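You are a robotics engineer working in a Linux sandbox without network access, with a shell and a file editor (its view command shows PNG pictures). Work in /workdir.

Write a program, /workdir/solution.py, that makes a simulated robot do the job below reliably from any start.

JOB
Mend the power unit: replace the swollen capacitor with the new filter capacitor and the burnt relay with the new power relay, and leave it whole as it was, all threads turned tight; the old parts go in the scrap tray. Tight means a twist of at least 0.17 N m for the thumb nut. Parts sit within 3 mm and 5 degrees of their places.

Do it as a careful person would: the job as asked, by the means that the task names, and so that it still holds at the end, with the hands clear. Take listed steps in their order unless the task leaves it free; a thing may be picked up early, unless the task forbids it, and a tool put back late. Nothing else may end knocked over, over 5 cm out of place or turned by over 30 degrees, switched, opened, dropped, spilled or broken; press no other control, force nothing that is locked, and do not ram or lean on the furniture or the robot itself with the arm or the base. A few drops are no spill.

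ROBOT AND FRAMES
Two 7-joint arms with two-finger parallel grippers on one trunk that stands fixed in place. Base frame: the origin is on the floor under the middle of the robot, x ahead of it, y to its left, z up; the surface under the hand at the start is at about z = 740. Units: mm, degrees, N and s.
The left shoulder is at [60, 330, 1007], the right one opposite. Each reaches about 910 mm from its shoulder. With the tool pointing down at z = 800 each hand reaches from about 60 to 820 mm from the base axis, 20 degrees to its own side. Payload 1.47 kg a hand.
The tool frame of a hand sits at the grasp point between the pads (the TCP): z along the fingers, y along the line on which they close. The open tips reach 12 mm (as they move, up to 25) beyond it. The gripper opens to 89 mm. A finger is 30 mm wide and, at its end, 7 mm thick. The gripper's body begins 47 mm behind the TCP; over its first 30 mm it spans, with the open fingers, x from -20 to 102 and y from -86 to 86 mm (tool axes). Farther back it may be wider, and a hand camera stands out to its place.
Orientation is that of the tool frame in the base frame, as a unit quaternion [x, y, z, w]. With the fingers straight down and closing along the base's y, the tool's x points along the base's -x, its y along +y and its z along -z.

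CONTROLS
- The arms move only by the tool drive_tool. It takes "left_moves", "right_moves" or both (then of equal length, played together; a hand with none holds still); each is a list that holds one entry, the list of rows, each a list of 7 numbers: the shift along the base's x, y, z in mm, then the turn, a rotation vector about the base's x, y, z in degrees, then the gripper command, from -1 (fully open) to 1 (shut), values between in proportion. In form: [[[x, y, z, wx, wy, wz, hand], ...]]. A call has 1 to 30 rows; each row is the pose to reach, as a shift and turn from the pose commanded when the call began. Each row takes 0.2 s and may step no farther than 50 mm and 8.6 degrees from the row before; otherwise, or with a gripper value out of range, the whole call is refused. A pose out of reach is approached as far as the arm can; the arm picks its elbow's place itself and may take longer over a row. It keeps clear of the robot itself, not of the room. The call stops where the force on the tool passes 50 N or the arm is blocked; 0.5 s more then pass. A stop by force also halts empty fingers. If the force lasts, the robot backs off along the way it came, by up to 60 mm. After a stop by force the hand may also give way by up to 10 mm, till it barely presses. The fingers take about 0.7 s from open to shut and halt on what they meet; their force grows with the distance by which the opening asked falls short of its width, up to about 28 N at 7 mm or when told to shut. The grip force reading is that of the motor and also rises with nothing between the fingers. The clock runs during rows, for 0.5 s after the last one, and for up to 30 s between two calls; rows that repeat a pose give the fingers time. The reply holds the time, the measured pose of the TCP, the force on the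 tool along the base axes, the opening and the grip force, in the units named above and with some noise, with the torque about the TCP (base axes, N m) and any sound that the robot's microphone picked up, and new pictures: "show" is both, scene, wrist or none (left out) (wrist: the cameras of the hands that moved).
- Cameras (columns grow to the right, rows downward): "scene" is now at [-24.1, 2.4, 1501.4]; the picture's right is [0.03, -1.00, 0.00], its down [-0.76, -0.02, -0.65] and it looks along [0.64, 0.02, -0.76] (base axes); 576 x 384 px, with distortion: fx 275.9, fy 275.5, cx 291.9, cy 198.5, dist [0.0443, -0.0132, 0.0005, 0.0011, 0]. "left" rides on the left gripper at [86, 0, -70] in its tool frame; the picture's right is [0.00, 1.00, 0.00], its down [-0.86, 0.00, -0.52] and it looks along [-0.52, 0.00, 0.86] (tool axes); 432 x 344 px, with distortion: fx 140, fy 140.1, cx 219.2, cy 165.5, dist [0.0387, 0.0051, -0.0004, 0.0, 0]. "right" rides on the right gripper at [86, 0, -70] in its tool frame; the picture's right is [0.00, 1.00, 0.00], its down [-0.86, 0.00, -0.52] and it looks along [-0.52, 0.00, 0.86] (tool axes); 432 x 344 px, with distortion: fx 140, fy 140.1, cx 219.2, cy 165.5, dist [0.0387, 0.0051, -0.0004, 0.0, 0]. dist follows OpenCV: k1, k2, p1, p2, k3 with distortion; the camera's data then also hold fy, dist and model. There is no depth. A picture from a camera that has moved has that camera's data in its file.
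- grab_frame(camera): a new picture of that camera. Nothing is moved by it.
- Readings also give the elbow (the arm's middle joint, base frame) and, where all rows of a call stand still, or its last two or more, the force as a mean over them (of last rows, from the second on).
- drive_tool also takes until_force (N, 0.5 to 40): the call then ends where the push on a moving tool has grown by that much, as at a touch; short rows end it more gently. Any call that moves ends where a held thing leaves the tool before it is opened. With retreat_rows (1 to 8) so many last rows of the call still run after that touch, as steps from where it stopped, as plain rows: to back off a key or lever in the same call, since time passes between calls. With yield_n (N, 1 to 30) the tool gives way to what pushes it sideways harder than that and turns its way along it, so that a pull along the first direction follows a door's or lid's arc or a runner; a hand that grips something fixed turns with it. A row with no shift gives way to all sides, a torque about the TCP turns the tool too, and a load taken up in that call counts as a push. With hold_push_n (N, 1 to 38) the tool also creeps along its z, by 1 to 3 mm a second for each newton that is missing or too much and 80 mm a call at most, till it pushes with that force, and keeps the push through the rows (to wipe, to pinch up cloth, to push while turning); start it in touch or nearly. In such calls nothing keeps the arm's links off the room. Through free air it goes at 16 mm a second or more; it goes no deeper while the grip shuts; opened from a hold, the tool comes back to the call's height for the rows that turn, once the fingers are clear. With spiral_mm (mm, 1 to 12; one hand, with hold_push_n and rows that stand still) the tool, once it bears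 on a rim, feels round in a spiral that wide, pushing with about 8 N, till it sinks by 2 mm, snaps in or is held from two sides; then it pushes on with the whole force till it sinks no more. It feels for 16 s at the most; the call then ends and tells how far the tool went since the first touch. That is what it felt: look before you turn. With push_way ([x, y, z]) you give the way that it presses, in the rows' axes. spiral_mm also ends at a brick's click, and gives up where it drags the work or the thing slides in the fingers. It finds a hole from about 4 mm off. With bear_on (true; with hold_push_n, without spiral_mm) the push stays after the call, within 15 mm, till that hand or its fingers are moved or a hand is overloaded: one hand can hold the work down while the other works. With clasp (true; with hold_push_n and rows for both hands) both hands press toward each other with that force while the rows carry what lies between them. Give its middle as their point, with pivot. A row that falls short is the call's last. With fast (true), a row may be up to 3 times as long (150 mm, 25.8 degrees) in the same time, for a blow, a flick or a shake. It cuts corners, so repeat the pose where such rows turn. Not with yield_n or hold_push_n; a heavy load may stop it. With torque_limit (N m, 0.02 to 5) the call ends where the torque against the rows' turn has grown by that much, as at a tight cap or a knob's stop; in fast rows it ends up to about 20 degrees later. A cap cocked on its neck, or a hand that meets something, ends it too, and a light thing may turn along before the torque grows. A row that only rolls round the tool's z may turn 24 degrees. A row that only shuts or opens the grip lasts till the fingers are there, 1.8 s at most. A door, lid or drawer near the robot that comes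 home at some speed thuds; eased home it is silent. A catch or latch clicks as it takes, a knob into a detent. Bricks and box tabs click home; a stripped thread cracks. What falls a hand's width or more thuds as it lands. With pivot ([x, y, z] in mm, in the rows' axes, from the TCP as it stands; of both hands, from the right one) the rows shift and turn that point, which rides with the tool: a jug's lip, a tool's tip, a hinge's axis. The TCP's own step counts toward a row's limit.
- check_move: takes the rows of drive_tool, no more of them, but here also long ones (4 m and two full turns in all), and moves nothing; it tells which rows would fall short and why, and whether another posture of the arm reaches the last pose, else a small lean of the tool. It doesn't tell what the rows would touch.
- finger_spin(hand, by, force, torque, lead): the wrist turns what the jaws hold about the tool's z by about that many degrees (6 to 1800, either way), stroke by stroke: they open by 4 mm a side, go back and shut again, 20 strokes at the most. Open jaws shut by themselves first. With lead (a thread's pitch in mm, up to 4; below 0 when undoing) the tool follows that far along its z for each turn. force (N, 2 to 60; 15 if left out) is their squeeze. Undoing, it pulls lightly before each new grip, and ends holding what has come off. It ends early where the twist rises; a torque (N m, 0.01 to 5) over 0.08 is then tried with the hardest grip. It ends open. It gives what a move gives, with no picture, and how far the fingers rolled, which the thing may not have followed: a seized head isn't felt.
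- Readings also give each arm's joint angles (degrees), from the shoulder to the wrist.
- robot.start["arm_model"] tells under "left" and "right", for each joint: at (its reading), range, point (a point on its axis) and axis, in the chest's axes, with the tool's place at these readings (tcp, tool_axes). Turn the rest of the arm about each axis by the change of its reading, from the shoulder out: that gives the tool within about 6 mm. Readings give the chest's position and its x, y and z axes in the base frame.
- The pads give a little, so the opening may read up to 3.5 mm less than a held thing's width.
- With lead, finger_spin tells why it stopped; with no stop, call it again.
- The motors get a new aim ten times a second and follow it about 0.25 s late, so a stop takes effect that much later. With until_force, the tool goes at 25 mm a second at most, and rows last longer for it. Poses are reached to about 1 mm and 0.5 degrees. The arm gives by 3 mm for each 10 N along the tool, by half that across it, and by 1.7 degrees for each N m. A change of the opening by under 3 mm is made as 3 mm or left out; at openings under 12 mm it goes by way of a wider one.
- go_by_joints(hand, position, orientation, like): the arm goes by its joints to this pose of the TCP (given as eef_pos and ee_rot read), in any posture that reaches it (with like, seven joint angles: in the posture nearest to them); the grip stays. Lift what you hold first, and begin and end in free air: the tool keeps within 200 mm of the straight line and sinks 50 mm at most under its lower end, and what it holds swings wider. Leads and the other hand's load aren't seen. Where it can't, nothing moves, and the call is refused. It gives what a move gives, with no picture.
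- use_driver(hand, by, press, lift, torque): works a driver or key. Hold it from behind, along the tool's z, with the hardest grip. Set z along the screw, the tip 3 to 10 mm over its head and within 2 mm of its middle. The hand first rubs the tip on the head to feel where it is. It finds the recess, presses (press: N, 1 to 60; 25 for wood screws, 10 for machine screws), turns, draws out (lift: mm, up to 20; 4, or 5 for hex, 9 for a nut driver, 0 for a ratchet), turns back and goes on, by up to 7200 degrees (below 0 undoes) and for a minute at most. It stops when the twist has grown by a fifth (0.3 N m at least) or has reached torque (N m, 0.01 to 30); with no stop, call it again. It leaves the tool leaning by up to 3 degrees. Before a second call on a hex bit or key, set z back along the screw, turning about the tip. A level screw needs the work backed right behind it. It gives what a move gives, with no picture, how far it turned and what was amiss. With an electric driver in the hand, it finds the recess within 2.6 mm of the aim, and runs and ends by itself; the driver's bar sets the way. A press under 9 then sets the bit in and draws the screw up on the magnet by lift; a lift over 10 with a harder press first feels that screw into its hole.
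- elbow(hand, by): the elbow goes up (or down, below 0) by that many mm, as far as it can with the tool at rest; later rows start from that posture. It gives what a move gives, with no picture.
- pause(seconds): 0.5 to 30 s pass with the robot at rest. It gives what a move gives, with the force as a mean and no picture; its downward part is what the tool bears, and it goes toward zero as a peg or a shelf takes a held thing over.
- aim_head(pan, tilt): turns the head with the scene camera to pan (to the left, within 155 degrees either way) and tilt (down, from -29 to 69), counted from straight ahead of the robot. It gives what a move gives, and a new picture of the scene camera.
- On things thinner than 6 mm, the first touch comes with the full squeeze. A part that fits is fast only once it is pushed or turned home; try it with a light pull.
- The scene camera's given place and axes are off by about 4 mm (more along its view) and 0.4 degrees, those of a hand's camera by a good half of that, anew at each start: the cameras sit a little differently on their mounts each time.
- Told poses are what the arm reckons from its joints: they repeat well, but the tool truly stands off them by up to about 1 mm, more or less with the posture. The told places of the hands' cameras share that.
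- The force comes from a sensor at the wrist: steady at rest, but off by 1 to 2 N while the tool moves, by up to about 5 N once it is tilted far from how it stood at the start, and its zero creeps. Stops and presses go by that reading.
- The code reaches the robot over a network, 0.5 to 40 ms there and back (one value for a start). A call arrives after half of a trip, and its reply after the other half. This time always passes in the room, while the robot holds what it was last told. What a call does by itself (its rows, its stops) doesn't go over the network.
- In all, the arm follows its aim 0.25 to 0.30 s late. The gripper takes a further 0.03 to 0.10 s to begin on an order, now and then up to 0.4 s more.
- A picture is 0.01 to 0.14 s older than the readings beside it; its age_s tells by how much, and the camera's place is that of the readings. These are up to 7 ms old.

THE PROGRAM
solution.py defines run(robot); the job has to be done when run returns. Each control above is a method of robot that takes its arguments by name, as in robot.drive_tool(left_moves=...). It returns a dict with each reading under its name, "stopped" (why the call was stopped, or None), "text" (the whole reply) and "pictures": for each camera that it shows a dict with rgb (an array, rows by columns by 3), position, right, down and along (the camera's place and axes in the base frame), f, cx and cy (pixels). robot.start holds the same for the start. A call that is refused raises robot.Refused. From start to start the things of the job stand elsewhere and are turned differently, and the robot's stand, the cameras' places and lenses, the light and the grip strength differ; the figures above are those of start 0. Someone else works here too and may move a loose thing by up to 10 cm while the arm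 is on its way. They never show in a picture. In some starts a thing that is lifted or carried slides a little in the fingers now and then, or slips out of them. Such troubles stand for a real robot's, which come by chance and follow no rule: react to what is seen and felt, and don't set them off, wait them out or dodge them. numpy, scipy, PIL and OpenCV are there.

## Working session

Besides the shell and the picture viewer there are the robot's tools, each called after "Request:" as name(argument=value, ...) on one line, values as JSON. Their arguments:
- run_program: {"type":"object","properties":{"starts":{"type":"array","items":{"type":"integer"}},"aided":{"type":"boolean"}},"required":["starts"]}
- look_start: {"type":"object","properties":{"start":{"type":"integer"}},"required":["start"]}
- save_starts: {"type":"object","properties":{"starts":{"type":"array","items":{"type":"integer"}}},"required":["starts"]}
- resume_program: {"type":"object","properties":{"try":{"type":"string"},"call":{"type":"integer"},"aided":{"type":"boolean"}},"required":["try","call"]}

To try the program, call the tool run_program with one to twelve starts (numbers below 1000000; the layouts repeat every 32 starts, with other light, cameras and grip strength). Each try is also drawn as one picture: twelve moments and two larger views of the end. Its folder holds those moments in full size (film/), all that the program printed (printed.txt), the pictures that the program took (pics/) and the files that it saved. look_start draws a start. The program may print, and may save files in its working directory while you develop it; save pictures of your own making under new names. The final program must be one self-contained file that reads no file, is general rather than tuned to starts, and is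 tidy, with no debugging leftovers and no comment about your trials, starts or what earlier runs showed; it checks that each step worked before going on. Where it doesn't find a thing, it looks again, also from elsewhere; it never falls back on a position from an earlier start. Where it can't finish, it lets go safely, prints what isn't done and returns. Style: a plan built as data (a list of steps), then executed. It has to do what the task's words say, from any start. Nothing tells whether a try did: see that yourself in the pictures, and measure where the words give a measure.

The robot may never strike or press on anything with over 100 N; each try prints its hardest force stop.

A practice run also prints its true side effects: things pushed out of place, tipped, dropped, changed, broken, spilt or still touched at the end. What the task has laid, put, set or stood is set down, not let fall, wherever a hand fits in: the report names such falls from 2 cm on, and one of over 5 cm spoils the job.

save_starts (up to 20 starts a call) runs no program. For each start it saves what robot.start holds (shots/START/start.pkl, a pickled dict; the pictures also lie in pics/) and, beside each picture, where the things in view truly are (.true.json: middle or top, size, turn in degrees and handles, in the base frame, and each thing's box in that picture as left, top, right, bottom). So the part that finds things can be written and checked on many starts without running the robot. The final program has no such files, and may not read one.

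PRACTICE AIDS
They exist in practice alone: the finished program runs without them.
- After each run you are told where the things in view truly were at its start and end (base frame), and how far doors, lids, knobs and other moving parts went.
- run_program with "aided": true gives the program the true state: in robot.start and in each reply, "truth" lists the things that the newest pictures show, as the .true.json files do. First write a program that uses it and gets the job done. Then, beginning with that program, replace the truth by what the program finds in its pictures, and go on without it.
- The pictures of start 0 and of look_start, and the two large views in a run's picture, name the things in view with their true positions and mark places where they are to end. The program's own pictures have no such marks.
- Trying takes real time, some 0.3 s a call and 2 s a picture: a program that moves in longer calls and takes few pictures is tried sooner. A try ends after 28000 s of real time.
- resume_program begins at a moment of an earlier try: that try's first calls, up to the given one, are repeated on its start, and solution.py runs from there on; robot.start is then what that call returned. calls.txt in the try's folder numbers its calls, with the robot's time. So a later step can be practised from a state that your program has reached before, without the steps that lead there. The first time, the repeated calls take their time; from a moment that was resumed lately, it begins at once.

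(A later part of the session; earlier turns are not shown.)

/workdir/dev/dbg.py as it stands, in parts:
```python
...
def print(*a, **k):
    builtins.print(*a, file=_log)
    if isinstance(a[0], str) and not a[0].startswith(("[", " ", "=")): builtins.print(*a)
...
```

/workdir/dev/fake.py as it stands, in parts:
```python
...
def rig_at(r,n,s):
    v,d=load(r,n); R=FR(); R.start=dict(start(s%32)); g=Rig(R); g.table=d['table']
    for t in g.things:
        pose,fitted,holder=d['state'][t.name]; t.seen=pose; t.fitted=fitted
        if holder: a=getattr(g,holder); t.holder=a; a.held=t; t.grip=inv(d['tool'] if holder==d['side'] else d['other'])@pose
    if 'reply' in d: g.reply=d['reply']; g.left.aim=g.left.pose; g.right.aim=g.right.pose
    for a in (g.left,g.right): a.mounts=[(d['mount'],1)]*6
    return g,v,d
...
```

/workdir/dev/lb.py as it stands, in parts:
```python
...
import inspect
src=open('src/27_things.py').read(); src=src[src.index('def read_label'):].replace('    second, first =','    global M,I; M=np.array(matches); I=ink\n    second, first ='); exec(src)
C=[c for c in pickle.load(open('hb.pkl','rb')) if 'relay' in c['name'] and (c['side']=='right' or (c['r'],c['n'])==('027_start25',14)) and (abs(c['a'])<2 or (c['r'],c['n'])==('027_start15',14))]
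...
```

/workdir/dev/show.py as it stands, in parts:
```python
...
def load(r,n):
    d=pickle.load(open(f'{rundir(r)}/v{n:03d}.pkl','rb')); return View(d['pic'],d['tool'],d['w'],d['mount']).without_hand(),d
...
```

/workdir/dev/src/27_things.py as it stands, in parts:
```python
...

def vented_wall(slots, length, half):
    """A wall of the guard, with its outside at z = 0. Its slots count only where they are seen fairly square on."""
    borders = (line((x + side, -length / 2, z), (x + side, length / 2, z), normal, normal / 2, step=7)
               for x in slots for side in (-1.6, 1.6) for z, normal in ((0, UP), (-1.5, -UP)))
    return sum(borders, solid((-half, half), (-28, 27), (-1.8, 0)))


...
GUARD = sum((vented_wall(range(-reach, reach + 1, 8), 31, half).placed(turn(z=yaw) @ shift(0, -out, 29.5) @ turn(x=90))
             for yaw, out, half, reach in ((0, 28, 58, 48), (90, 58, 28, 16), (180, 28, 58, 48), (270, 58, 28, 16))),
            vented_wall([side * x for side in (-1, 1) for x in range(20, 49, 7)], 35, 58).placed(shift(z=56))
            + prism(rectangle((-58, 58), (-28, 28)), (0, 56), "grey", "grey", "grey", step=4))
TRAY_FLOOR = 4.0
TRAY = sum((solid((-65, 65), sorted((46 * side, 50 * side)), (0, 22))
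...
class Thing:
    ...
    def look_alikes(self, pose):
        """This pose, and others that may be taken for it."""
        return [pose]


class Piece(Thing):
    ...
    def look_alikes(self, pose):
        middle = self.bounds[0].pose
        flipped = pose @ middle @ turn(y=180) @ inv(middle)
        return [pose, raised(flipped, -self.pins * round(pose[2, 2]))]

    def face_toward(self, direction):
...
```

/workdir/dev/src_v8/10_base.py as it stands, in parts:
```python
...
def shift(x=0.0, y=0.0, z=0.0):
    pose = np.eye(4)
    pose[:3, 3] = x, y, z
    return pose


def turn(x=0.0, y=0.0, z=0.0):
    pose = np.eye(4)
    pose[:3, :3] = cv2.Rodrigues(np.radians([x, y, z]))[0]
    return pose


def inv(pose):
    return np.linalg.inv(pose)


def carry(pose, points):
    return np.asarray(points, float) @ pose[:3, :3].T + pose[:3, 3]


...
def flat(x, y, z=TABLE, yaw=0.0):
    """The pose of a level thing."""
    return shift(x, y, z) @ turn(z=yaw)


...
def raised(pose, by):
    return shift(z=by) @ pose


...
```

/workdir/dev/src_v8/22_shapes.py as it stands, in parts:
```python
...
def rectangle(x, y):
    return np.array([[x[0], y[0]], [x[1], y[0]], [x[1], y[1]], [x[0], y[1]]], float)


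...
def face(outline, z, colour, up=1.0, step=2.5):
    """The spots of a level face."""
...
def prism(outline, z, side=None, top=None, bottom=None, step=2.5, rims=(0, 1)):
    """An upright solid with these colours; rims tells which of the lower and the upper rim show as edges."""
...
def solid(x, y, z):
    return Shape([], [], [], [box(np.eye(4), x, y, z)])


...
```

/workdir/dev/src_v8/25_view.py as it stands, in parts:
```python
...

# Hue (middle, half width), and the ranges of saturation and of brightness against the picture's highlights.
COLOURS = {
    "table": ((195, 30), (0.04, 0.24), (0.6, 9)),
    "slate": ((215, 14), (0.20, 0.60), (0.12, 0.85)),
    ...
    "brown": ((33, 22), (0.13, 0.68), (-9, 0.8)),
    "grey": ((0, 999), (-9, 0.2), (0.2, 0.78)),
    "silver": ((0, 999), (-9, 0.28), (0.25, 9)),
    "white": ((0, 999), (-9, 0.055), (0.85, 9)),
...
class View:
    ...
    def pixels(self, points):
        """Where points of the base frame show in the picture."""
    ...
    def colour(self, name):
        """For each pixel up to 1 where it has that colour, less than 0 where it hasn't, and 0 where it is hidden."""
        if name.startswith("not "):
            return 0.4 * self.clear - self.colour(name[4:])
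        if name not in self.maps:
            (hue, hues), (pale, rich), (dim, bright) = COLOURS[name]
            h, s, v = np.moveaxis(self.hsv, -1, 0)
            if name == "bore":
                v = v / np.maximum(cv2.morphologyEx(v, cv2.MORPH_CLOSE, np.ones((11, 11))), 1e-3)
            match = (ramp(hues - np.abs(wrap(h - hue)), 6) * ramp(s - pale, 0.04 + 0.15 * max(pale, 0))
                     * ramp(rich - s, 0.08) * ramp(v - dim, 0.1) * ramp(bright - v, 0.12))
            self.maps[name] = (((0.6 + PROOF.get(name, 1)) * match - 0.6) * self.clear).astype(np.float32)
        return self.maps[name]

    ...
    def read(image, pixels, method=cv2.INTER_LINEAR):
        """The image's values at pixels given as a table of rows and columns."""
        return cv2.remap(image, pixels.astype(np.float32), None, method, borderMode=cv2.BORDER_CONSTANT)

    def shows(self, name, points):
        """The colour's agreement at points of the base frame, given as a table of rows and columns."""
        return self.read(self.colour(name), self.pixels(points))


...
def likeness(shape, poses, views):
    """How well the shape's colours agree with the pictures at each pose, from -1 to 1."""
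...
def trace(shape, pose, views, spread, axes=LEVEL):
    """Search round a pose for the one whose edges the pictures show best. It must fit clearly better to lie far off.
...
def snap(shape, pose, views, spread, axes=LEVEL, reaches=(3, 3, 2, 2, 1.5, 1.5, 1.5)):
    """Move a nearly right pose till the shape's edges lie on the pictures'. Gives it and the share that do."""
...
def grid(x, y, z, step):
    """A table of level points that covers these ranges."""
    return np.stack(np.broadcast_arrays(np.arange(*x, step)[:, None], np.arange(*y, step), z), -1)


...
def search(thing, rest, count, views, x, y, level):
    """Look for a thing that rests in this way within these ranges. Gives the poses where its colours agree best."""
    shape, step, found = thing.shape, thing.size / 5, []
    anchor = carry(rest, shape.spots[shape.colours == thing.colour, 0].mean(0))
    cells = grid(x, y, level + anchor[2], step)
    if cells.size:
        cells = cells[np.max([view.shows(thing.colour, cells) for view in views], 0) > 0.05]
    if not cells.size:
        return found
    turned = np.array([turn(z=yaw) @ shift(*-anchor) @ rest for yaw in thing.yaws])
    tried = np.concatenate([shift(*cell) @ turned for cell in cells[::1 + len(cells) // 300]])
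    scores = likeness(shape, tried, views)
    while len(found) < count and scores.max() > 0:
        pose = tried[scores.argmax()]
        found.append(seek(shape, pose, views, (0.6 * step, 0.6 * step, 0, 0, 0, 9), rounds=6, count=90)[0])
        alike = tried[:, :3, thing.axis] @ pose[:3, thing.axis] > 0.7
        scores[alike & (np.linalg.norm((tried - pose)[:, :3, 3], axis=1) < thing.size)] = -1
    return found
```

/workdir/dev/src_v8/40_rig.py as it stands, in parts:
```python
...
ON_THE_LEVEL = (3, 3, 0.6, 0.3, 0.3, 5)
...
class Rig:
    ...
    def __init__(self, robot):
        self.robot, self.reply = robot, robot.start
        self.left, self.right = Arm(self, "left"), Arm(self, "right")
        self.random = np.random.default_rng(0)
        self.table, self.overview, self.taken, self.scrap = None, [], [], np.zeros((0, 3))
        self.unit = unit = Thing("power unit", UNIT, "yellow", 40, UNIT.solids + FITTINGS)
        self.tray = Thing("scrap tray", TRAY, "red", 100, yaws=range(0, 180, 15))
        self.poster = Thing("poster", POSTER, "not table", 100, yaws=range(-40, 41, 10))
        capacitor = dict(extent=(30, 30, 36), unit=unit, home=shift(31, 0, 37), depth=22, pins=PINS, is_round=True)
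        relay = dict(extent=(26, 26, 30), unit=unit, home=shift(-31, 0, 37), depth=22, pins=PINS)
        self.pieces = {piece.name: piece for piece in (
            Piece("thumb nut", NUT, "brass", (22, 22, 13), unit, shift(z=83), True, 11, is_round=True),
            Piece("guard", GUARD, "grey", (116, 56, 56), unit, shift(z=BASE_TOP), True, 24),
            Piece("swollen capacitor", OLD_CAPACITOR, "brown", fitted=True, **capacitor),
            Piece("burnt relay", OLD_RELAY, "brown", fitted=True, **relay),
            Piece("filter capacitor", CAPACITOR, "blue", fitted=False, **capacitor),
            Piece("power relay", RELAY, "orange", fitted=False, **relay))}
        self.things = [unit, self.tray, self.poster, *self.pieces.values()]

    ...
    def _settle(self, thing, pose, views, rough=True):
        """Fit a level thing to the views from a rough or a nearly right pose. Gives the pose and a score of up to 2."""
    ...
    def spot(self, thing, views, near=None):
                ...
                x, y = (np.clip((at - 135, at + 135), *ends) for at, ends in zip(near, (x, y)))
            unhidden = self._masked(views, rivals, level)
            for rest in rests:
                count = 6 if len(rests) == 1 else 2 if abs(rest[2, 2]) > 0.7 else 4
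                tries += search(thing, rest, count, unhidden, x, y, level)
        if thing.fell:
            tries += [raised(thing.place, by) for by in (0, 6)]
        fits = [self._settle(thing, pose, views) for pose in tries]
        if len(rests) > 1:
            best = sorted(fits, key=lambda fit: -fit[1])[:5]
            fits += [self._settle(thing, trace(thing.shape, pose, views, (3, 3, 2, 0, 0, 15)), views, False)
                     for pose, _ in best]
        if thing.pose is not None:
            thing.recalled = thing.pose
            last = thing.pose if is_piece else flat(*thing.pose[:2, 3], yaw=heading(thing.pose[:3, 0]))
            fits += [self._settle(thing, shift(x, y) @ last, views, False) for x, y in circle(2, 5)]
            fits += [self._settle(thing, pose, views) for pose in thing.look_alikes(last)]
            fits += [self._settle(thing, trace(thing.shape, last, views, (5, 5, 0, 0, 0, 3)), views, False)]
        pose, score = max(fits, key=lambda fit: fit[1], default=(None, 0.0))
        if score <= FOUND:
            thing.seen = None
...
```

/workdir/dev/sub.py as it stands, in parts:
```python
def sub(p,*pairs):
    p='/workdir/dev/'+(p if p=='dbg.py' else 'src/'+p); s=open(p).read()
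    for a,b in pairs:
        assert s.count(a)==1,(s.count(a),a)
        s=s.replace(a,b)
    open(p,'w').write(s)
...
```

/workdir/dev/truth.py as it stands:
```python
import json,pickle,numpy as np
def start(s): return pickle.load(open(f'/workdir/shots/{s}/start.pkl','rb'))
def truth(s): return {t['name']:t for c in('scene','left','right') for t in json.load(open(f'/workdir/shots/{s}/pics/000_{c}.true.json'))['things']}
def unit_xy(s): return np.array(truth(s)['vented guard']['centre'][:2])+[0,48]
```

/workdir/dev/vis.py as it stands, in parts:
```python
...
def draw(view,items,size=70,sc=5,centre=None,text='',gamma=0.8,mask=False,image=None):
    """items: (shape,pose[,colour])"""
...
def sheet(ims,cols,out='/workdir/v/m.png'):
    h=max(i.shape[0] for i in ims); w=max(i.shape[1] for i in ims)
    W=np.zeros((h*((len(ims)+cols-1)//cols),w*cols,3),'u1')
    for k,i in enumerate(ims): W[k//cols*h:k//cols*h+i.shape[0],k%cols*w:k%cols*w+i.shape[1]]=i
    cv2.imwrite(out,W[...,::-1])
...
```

```bash
cd /workdir/dev; cat > g2.py <<'E'
from gb import *
ims=[]
for r,n in [('037_start227',27),('037_start229',24),('037_start237',28),('037_start242',34),('037_start245',29),('037_start246',27),('037_start253',40),('037_start235',5)]:
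    v,d=load(r,n); t=d['truth']['vented guard']; c=v.pixels(np.array(t['centre'],float))
    a=draw(v,[],(200,150),2,c); m=(v.colour('grey')+.6)/1.6; b=draw(v,[],(200,150),2,c,image=np.dstack([m]*3)); ims+=[a,b]
    if t['tilt']==0:
        pose=d['state']['guard'][0]; h=v.read(v.hsv,v.pixels(carry(pose,grid((-15,15),(-25,25),56,2)))); T=v.read(v.hsv,v.pixels(carry(pose,grid((-50,50),(50,80),0,2))))
        print(r,n,'top',np.median(h,(0,1)),'table',np.median(T,(0,1)))
sheet(ims,4)
E
python3 g2.py
```

```text
037_start227 27 top [157.13   0.02   0.4 ] table [203.24   0.06   0.42]
037_start229 24 top [202.73   0.04   0.4 ] table [199.83   0.08   0.58]
037_start237 28 top [207.83   0.04   0.44] table [3.22 0.59 0.52]
037_start242 34 top [206.99   0.07   0.57] table [206.75   0.09   0.6 ]
037_start245 29 top [199.67   0.05   0.43] table [195.79   0.11   0.64]
037_start246 27 top [202.68   0.06   0.39] table [198.82   0.12   0.61]
037_start253 40 top [220.77   0.04   0.68] table [191.49   0.07   0.46]
```

View /workdir/v/m.png

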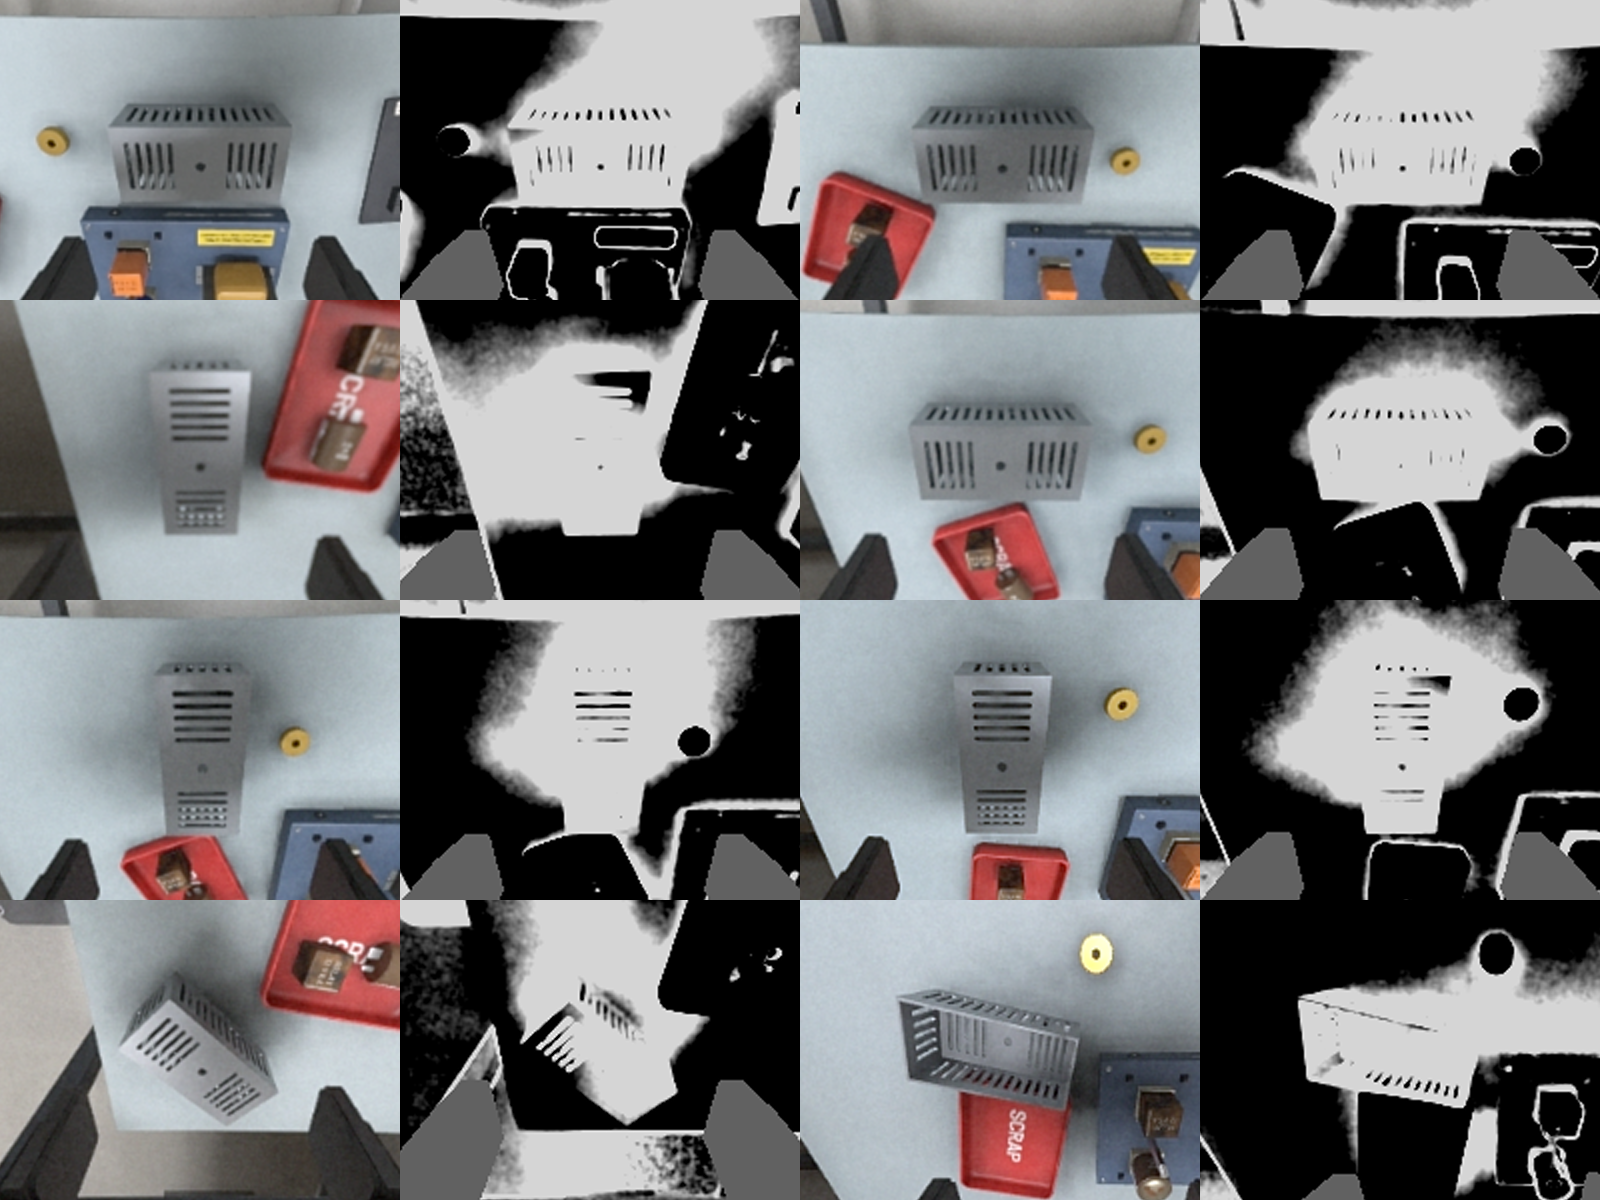

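```bash
cd /workdir/dev; cat > e.py <<'E'
from sub import *
sub('25_view.py',('''    "grey": ((0, 999), (-9, 0.2), (0.2, 0.78)),
''','''    "slotted": ((0, 999), (-9, 0.3), (0.17, 9)),
'''),
('''# Hue (middle, half width), and the ranges of saturation and of brightness against the picture's highlights.
''','''# Hue (middle, half width), and the ranges of saturation and of brightness against the picture's highlights.
# A bore's brightness is taken against its surroundings; for a slotted wall, it is that of the ripple.
'''),
('''            if name == "bore":
                v = v / np.maximum(cv2.morphologyEx(v, cv2.MORPH_CLOSE, np.ones((11, 11))), 1e-3)
''','''            if name == "bore":
                v = v / np.maximum(cv2.morphologyEx(v, cv2.MORPH_CLOSE, np.ones((11, 11))), 1e-3)
            elif name == "slotted":
                low, high = (cv2.morphologyEx(v, way, np.ones((7, 7))) for way in (cv2.MORPH_OPEN, cv2.MORPH_CLOSE))
                v = cv2.GaussianBlur((high - low) / (high + 0.1), (0, 0), 1.5)
'''))
sub('27_things.py',('''    return sum(borders, solid((-half, half), (-28, 27), (-1.8, 0)))
''','''    fields = (face(rectangle((x - 3.5, x + 3.5), (-length / 2, length / 2)), 0, "slotted", 4.0, 7) for x in slots)
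    return sum((*borders, *fields), solid((-half, half), (-28, 27), (-1.8, 0)))
'''),
('''            + prism(rectangle((-58, 58), (-28, 28)), (0, 56), "grey", "grey", "grey", step=4))
''','''            + prism(rectangle((-58, 58), (-28, 28)), (0, 56), "silver", "silver", "silver", step=4)
            + face(rectangle((-56, 56), (-26, 26)), 0, "slotted", -1.5, 7))
'''),
('''def vented_wall(slots''','''def vented_wall(slots'''))
sub('40_rig.py',('GUARD, "grey"','GUARD, "slotted"'))
E
PYTHONPATH=. python3 e.py; grep -n '"grey"' src/*; sed -i "s/colour('grey')/colour('slotted')/" g2.py; python3 g2.py >/dev/null; (python3 gb.py '037_start2[23]*' 1 > /tmp/a.txt &  python3 gb.py '037_start2[45]*' 1 > /tmp/b.txt; wait); cat /tmp/a.txt /tmp/b.txt
```

```text
037 227 11 d100 tilt 0 (array([-0.9,  0.1, -0.2]), 'yaw -0.1', 'tilt 0') {'up': 1.05, 'dn': 0.35, 'side': 0.51, 'end': 0.0} 3s
037 227 12 d253 tilt 0 False {'up': 0.0} 1s
037 227 21 d 98 tilt 0 (array([-0.8, -0.3, -0.4]), 'yaw -0.1', 'tilt 0') {'up': 1.06, 'dn': 0.29, 'side': 0.52} 2s
037 227 22 d250 tilt 0 False {'up': 0.0} 1s
037 227 23 d251 tilt 0 False {'up': 0.43, 'dn': 0.21, 'side': 0.49, 'end': 0.41} 6s
037 227 25 d250 tilt 0 False {'up': 0.0} 1s
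037 227 27 d214 tilt 0 False {'up': 0.42, 'dn': 0.25, 'side': 0.45, 'end': 0.24} 4s
037 227 28 d172 tilt 0 (array([-0.7, -0.3,  0.1]), 'yaw 0.1', 'tilt 0') {'up': 1.38, 'dn': 0.66, 'side': 0.61, 'end': 0.33} 3s
037 229 11 d209 tilt 0 False {'up': 0.02, 'dn': 0.48, 'side': 0.42} 3s
037 229 12 d159 tilt 0 (array([-0.3,  0.4,  0.9]), 'yaw 0.2', 'tilt 0') {'up': 1.4, 'dn': 0.43, 'side': 0.86, 'end': 0.24} 3s
037 229 21 d207 tilt 0 False {'dn': 0.54, 'side': 0.39, 'up': 0.08} 3s
037 229 22 d157 tilt 0 (array([-0.5,  0.6,  1. ]), 'yaw 0.2', 'tilt 0') {'up': 1.43, 'dn': 0.4, 'side': 0.86, 'end': 0.61} 4s
037 229 24 d214 tilt 0 False {'up': 0.38, 'dn': 0.12, 'side': 0.32, 'end': 0.25} 4s
037 229 25 d174 tilt 0 (array([1.5, 0.2, 0.5]), 'yaw 0.0', 'tilt 0') {'up': 1.36, 'dn': 0.26, 'side': 0.63, 'end': 0.27} 4s
037 235 5 d223 tilt 180 False {'up': 0.33, 'dn': 0.2, 'side': 0.33, 'end': 0.47} 4s
037 237 8 d153 tilt 0 (array([ 0.1,  0.8, -1. ]), 'yaw 0.6', 'tilt 0') {'up': 1.37, 'dn': 0.78, 'side': 0.83, 'end': 0.39} 4s
037 237 9 d193 tilt 0 (array([ 0.5,  0.9, -0.6]), 'yaw 0.7', 'tilt 90') {'up': 0.43, 'dn': 0.58, 'side': 0.81, 'end': 0.25} 4s
037 237 20 d144 tilt 0 (array([ 0.2,  0.7, -1.1]), 'yaw 0.5', 'tilt 0') {'up': 1.4, 'dn': 0.26, 'side': 0.38, 'end': 0.44} 4s
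037 237 21 d194 tilt 0 (array([ 0.5,  0.9, -0.5]), 'yaw 0.5', 'tilt 0') {'up': 1.25, 'dn': 0.48, 'side': 0.82, 'end': 0.25} 4s
037 237 28 d208 tilt 0 (array([ 0.3,  0.2, -0.1]), 'yaw 0.3', 'tilt 0') {'up': 1.14, 'side': 0.76, 'end': 0.34} 3s
037 237 29 d166 tilt 0 (array([ 0.4,  0.3, -0.4]), 'yaw 0.1', 'tilt 0') {'up': 1.28, 'dn': 0.2, 'side': 0.82, 'end': 0.25} 3s
037 242 34 d214 tilt 0 (array([-0.5,  0.1, -0.4]), 'yaw 0.0', 'tilt 90') {'up': 0.41, 'dn': 0.28, 'side': 0.89, 'end': 0.28} 3s
037 242 35 d171 tilt 0 (array([-0.6,  0.3, -0.3]), 'yaw 0.2', 'tilt 0') {'up': 1.41, 'dn': 0.6, 'side': 0.89, 'end': 0.28} 3s
037 242 36 d237 tilt 0 False {'up': 0.36, 'side': 0.28, 'end': 0.21} 3s
037 242 37 d214 tilt 0 (array([-0.7, -0.3, -0.3]), 'yaw 0.3', 'tilt 90') {'up': 0.41, 'dn': 0.2, 'side': 0.88, 'end': 0.25} 4s
037 242 38 d167 tilt 0 (array([-0.7, -0.4, -0.4]), 'yaw 0.4', 'tilt 0') {'up': 1.4, 'dn': 0.33, 'side': 0.66, 'end': 0.25} 3s
037 245 26 d274 tilt 0 (array([ 0.9, -0.7, -0.5]), 'yaw -0.8', 'tilt 0') {'up': 1.11, 'dn': 0.88, 'side': 0.95, 'end': 0.63} 5s
037 245 29 d212 tilt 0 (array([0.3, 0.3, 0.4]), 'yaw 0.0', 'tilt 0') {'up': 1.27, 'dn': 0.32, 'side': 0.82, 'end': 0.4} 3s
037 245 30 d170 tilt 0 (array([0.4, 0.1, 0.4]), 'yaw 0.0', 'tilt 0') {'up': 1.25, 'dn': 0.36, 'side': 0.76, 'end': 0.27} 4s
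037 246 27 d213 tilt 0 (array([ 0.4,  0.5, -0.1]), 'yaw -0.3', 'tilt 0') {'up': 1.43, 'dn': 0.35, 'side': 0.96, 'end': 0.49} 4s
037 246 28 d171 tilt 0 (array([ 0.2,  0.3, -0.6]), 'yaw -0.2', 'tilt 0') {'up': 1.31, 'dn': 0.39, 'side': 0.85, 'end': 0.33} 4s
037 253 25 d202 tilt 0 (array([ 1. , -0.6, -0.2]), 'yaw 0.2', 'tilt 90') {'up': 0.42, 'side': 0.88, 'end': 0.21} 3s
037 253 40 d236 tilt 0 (array([ 0.2, -0.7, -0.1]), 'yaw 0.3', 'tilt 0') {'up': 1.23, 'dn': 0.31, 'side': 0.89, 'end': 0.36} 4s
037 253 41 d168 tilt 0 (array([ 0.3, -0.6, -0.3]), 'yaw 0.5', 'tilt 0') {'up': 1.38, 'dn': 0.26, 'side': 0.9, 'end': 0.32} 4s
```

View /workdir/v/m.png

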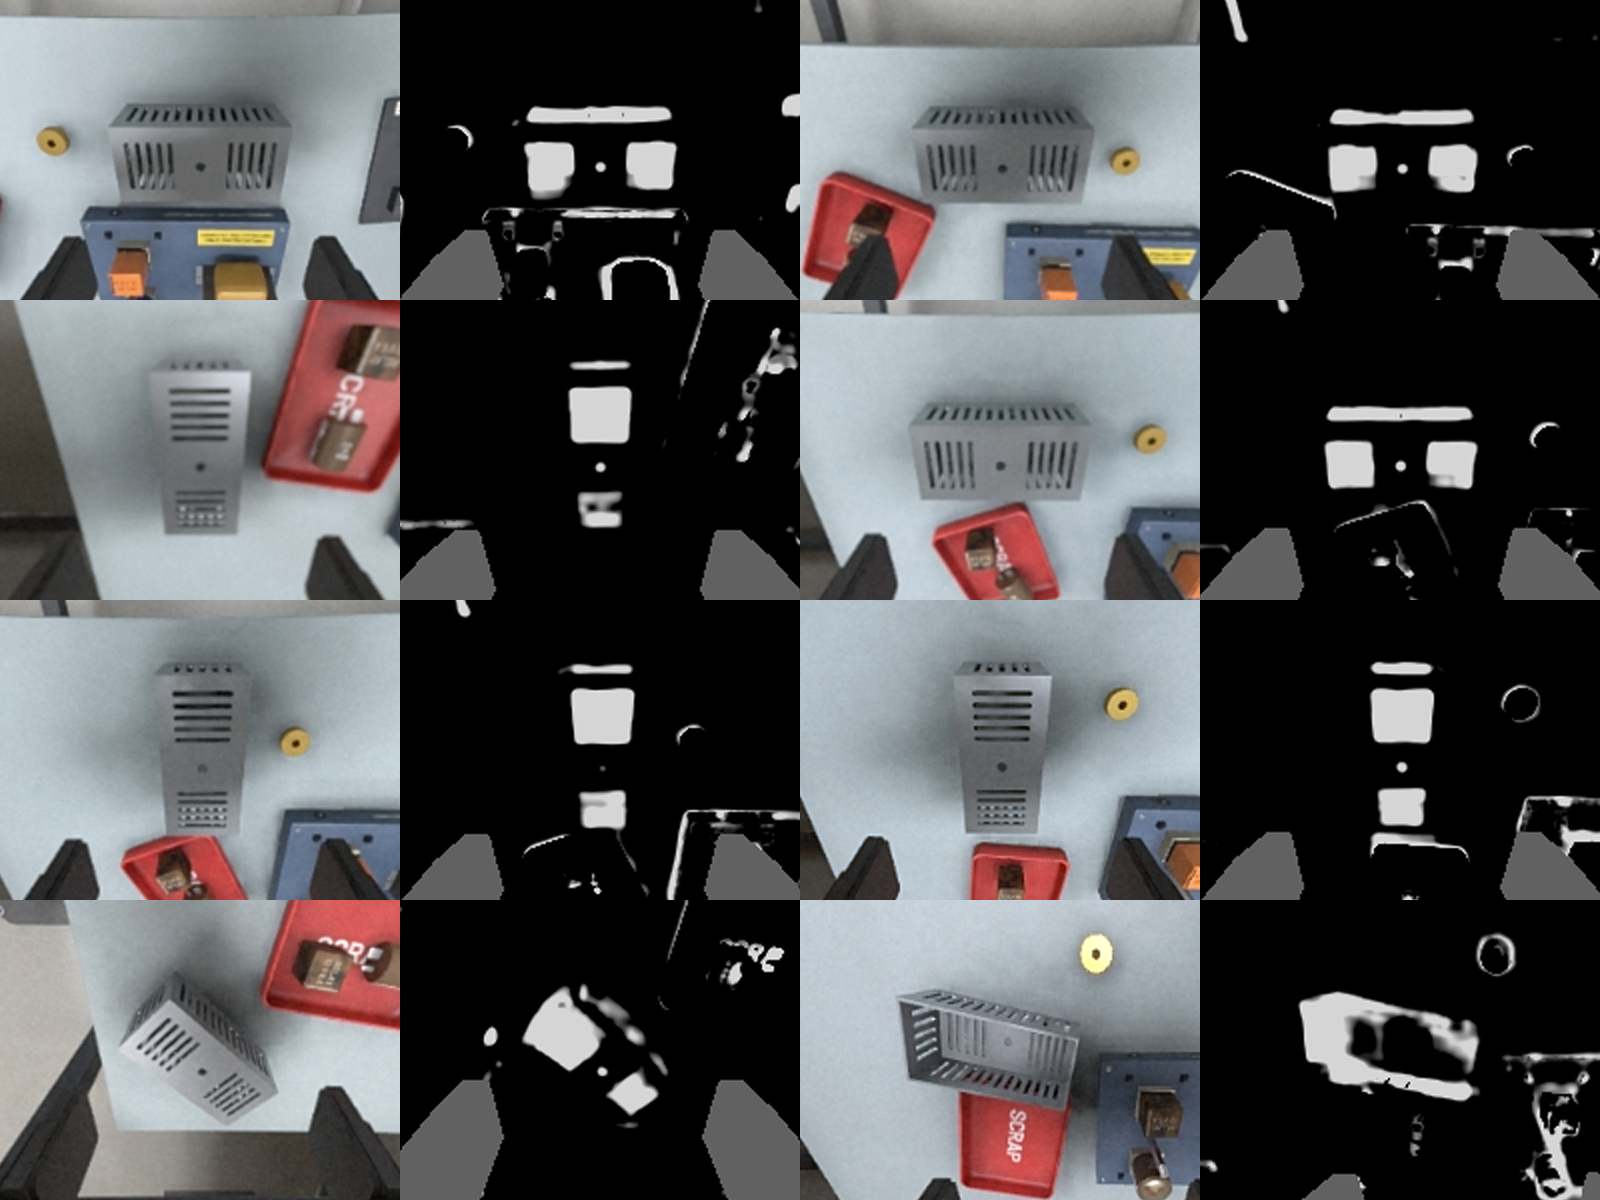

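```bash
cd /workdir/dev; cat > e.py <<'E'
from sub import *
sub('25_view.py',('''        cells = cells[np.max([view.shows(thing.colour, cells) for view in views], 0) > 0.05]
''','''        coloured = np.max([view.shows(thing.colour, cells) for view in views], 0)
        cells = cells[cv2.morphologyEx(coloured, cv2.MORPH_CLOSE, np.ones((5, 5))) > 0.05]
'''))
sub('27_things.py',('''        flipped = pose @ middle @ turn(y=180) @ inv(middle)
        return [pose, raised(flipped, -self.pins * round(pose[2, 2]))]
''','''        flips = [turn(y=180)] if self.axis else [turn(x=angle) for angle in (90, 180, 270)]
        return [pose] + [raised(pose @ middle @ flip @ inv(middle), -self.pins * round(pose[2, 2])) for flip in flips]
'''))
sub('40_rig.py',('''        if len(rests) > 1:
            best = sorted(fits, key=lambda fit: -fit[1])[:5]
            fits += [self._settle(thing, trace(thing.shape, pose, views, (3, 3, 2, 0, 0, 15)), views, False)
                     for pose, _ in best]
''','''        if is_piece and fits:
            best = sorted(fits, key=lambda fit: -fit[1])[:5 if len(rests) > 1 else 2]
            spread = (thing.size / 9, thing.size / 9, 2, 0, 0, 400 / thing.size)
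            fits += [self._settle(thing, trace(thing.shape, pose, views, spread), views, False) for pose, _ in best]
        if thing.fell:
            best, _ = max(fits, key=lambda fit: fit[1])
            fits += [self._settle(thing, pose, views, False) for pose in thing.look_alikes(best)]
'''))
E
PYTHONPATH=. python3 e.py; (python3 gb.py '037_start2[23]*' 1 > /tmp/a.txt &  python3 gb.py '037_start2[45]*' 1 > /tmp/b.txt; wait); cat /tmp/a.txt /tmp/b.txt
```

```text
037 227 11 d100 tilt 0 (array([-0.9,  0.1, -0.2]), 'yaw -0.1', 'tilt 0') {'up': 1.05, 'dn': 0.35, 'side': 0.59, 'end': 0.0} 4s
037 227 12 d253 tilt 0 False {'end': 0.13, 'up': 0.0} 2s
037 227 21 d 98 tilt 0 (array([-0.8, -0.3, -0.4]), 'yaw -0.1', 'tilt 0') {'up': 1.06, 'dn': 0.26, 'side': 0.56} 4s
037 227 22 d250 tilt 0 False {'up': 0.0, 'side': 0.0, 'dn': 0.0} 1s
037 227 23 d251 tilt 0 False {'up': 0.47, 'dn': 0.37, 'side': 0.5, 'end': 0.41} 6s
037 227 25 d250 tilt 0 False {'side': 0.01, 'up': 0.0, 'dn': 0.0} 1s
037 227 27 d214 tilt 0 (array([-0.9, -0.3, -0.2]), 'yaw -0.2', 'tilt 0') {'up': 1.3, 'dn': 0.67, 'side': 0.89, 'end': 0.24} 5s
037 227 28 d172 tilt 0 (array([-0.7, -0.3,  0.2]), 'yaw 0.1', 'tilt 0') {'up': 1.38, 'dn': 0.66, 'side': 0.93, 'end': 0.33} 5s
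037 229 11 d209 tilt 0 False {'up': 0.74, 'dn': 0.65, 'side': 0.51} 4s
037 229 12 d159 tilt 0 (array([-0.3,  0.4,  0.9]), 'yaw 0.2', 'tilt 0') {'up': 1.4, 'dn': 0.56, 'side': 0.87, 'end': 0.41} 4s
037 229 21 d207 tilt 0 False {'up': 0.68, 'dn': 0.59, 'side': 0.47} 5s
037 229 22 d157 tilt 0 (array([-0.5,  0.6,  0.9]), 'yaw 0.2', 'tilt 0') {'up': 1.43, 'dn': 0.6, 'side': 0.85, 'end': 0.34} 4s
037 229 24 d214 tilt 0 (array([1.9, 0.9, 0.3]), 'yaw 0.0', 'tilt 0') {'up': 1.22, 'dn': 0.62, 'side': 0.86, 'end': 0.25} 4s
037 229 25 d174 tilt 0 (array([1.5, 0.1, 0.4]), 'yaw 0.0', 'tilt 0') {'up': 1.36, 'dn': 0.6, 'side': 0.87, 'end': 0.27} 4s
037 235 5 d223 tilt 180 False {'up': 0.66, 'dn': 0.72, 'side': 0.6, 'end': 0.48} 5s
037 237 8 d153 tilt 0 (array([ 0.1,  0.7, -1. ]), 'yaw 0.6', 'tilt 0') {'up': 1.37, 'dn': 0.78, 'side': 0.84, 'end': 0.39} 5s
037 237 9 d193 tilt 0 (array([ 0.5,  0.9, -0.7]), 'yaw 0.7', 'tilt 0') {'up': 1.22, 'dn': 0.56, 'side': 0.81, 'end': 0.25} 4s
037 237 20 d144 tilt 0 (array([ 0.2,  0.7, -1.2]), 'yaw 0.5', 'tilt 0') {'up': 1.39, 'dn': 0.75, 'side': 0.84, 'end': 0.41} 5s
037 237 21 d194 tilt 0 (array([ 0.5,  0.9, -0.5]), 'yaw 0.5', 'tilt 0') {'up': 1.25, 'dn': 0.58, 'side': 0.81, 'end': 0.22} 4s
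037 237 28 d208 tilt 0 (array([ 0.3,  0.2, -0.2]), 'yaw 0.2', 'tilt 0') {'up': 1.15, 'side': 0.76, 'end': 0.34, 'dn': 0.47} 3s
037 237 29 d166 tilt 0 (array([ 0.4,  0.3, -0.4]), 'yaw 0.1', 'tilt 0') {'up': 1.28, 'dn': 0.55, 'side': 0.84, 'end': 0.22} 4s
037 242 34 d214 tilt 0 (array([-0.5,  0.1, -0.4]), 'yaw 0.1', 'tilt 0') {'up': 1.35, 'dn': 0.56, 'side': 0.89, 'end': 0.17} 4s
037 242 35 d171 tilt 0 (array([-0.6,  0.3, -0.4]), 'yaw 0.1', 'tilt 0') {'up': 1.41, 'dn': 0.59, 'side': 0.91, 'end': 0.28} 4s
037 242 36 d237 tilt 0 (array([-1. , -0.9, -0.3]), 'yaw 0.6', 'tilt 0') {'up': 1.3, 'dn': 0.59, 'side': 0.86, 'end': 0.19} 4s
037 242 37 d214 tilt 0 (array([-0.7, -0.3, -0.3]), 'yaw 0.3', 'tilt 0') {'up': 1.35, 'dn': 0.58, 'side': 0.88, 'end': 0.25} 5s
037 242 38 d167 tilt 0 (array([-0.7, -0.4, -0.3]), 'yaw 0.4', 'tilt 0') {'up': 1.41, 'dn': 0.5, 'side': 0.87, 'end': 0.26} 4s
037 245 26 d274 tilt 0 (array([-10.3,  -0.7,  -0. ]), 'yaw 1.9', 'tilt 180') {'up': 0.98, 'dn': 0.99, 'side': 0.96, 'end': 0.63} 7s
037 245 29 d212 tilt 0 (array([0.3, 0.3, 0.5]), 'yaw 0.0', 'tilt 0') {'up': 1.27, 'dn': 0.5, 'side': 0.82, 'end': 0.34} 5s
037 245 30 d170 tilt 0 (array([0.4, 0.2, 0.4]), 'yaw 0.0', 'tilt 0') {'up': 1.26, 'dn': 0.45, 'side': 0.77, 'end': 0.3} 5s
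037 246 27 d213 tilt 0 (array([ 0.3,  0.5, -0.1]), 'yaw -0.3', 'tilt 0') {'up': 1.43, 'dn': 0.64, 'side': 0.96, 'end': 0.49} 5s
037 246 28 d171 tilt 0 (array([ 0.2,  0.3, -0.6]), 'yaw -0.2', 'tilt 0') {'up': 1.32, 'dn': 0.61, 'side': 0.86, 'end': 0.33} 4s
037 253 25 d202 tilt 0 (array([ 1. , -0.6, -0. ]), 'yaw 0.3', 'tilt 0') {'up': 1.32, 'dn': 0.67, 'side': 0.88, 'end': 0.21} 4s
037 253 40 d236 tilt 0 (array([ 0.2, -0.6,  0. ]), 'yaw 0.3', 'tilt 0') {'up': 1.23, 'dn': 0.61, 'side': 0.89, 'end': 0.36} 5s
037 253 41 d168 tilt 0 (array([ 0.3, -0.6, -0.3]), 'yaw 0.5', 'tilt 0') {'up': 1.38, 'dn': 0.6, 'side': 0.92, 'end': 0.33} 5s
```

```bash
cd /workdir/dev; sed -n 20,45p vis.py; cat > g3.py <<'E'
from gb import *
ims=[]
for r,n in [('037_start235',5),('037_start235',8),('037_start235',7),('037_start235',6)]:
    g,v,d=rig_at(r,n,235); G=g.pieces['guard']; t=dict(centre=[590,-94,768],yaw=167.9); t=d['truth'].get('vented guard',t); print(t['centre'],t['yaw'])
    pose=flat(*t['centre'],t['yaw']+90)@turn(x=180)@shift(z=-28)
    p2,sh=snap(GUARD,pose,[v],ON_THE_LEVEL); print(n,sh,likeness(GUARD,p2,[v]),(p2-pose)[:3,3])
    ims.append(draw(v,[(GUARD,p2)],(130,100),6))
sheet(ims,2)
E
python3 g3.py
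```

```text
    for it in items:
        shape,pose=it[:2]; col=it[2] if len(it)>2 else (0,255,0)
        pts,ac,off,tr=edge_offsets(shape,pose,view,1.5)
        if not len(pts): continue
        for p,a,d,t in zip(view.pixels(carry(pose,pts)),ac,off,tr):
            q=M@[*p,1]; cv2.circle(im,(int(q[0]*16),int(q[1]*16)),14,col if abs(d)<0.75 and t>0.4 else (255,0,255),-1,cv2.LINE_AA,4)
    cv2.putText(im,text,(3,12),0,0.42,(255,255,0)); return im
def sheet(ims,cols,out='/workdir/v/m.png'):
    h=max(i.shape[0] for i in ims); w=max(i.shape[1] for i in ims)
    W=np.zeros((h*((len(ims)+cols-1)//cols),w*cols,3),'u1')
    for k,i in enumerate(ims): W[k//cols*h:k//cols*h+i.shape[0],k%cols*w:k%cols*w+i.shape[1]]=i
    cv2.imwrite(out,W[...,::-1])
M0={'left':NOMINAL_MOUNT@shift(-1.7,0.25,-0.45),'right':NOMINAL_MOUNT@shift(-0.63,-2.0,0.11)}
def told(p):
    T=shift(*p['position']); T[:3,:3]=np.array([p['right'],p['down'],p['along']]).T; return T
def old_view(name,side='right',w=89):
    d=pickle.load(open(f'/workdir/runs/{name}.pkl','rb'))
    tool=d['tool'] if 'tool' in d else shift(*({'right':(0.1,1.5,0.2),'left':(-.8,-.5,.2)}[side]))@told(d['pic'])@inv(NOMINAL_MOUNT)
    return View(d['pic'],tool,d.get('w',w),M0[side])
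def orth(v,U,z,xr,yr,res,step=10):
    xs=np.arange(xr[1],xr[0],-res); ys=np.arange(yr[1],yr[0],-res)
    X=carry(U,np.stack(np.broadcast_arrays(xs[:,None],ys[None,:],z),-1))
    im=(np.clip(v.read(v.rgb,v.pixels(X),cv2.INTER_CUBIC)*0.8,0,1)**0.8*255).astype('u1')
    for x in np.arange(np.ceil(xr[0]/step)*step,xr[1],step):
        r=int(round((xr[1]-x)/res)); cv2.putText(im,f'{x:.0f}',(0,r+4),0,0.35,(255,0,0))
        for y in np.arange(np.ceil(yr[0]/step)*step,yr[1],step): cv2.circle(im,(int(round((yr[1]-y)/res)),r),1,(0,255,0),-1)
[590.0, -94.0, 768.0] 168.0
5 0.6994687733837427 [0.12] [-1.63 -0.38  0.1 ]
[590.0, -94.0, 768.0] 168.0
8 0.7114771046699622 [0.33] [ 0.85  0.06 -0.8 ]
[590.0, -94.0, 768.0] 168.0
7 0.4918727630754771 [0.08] [-1.06 -0.33  0.06]
[590.0, -94.0, 768.0] 168.0
6 0.525803255400172 [-0.08] [ 0.9   0.69 -0.09]
```

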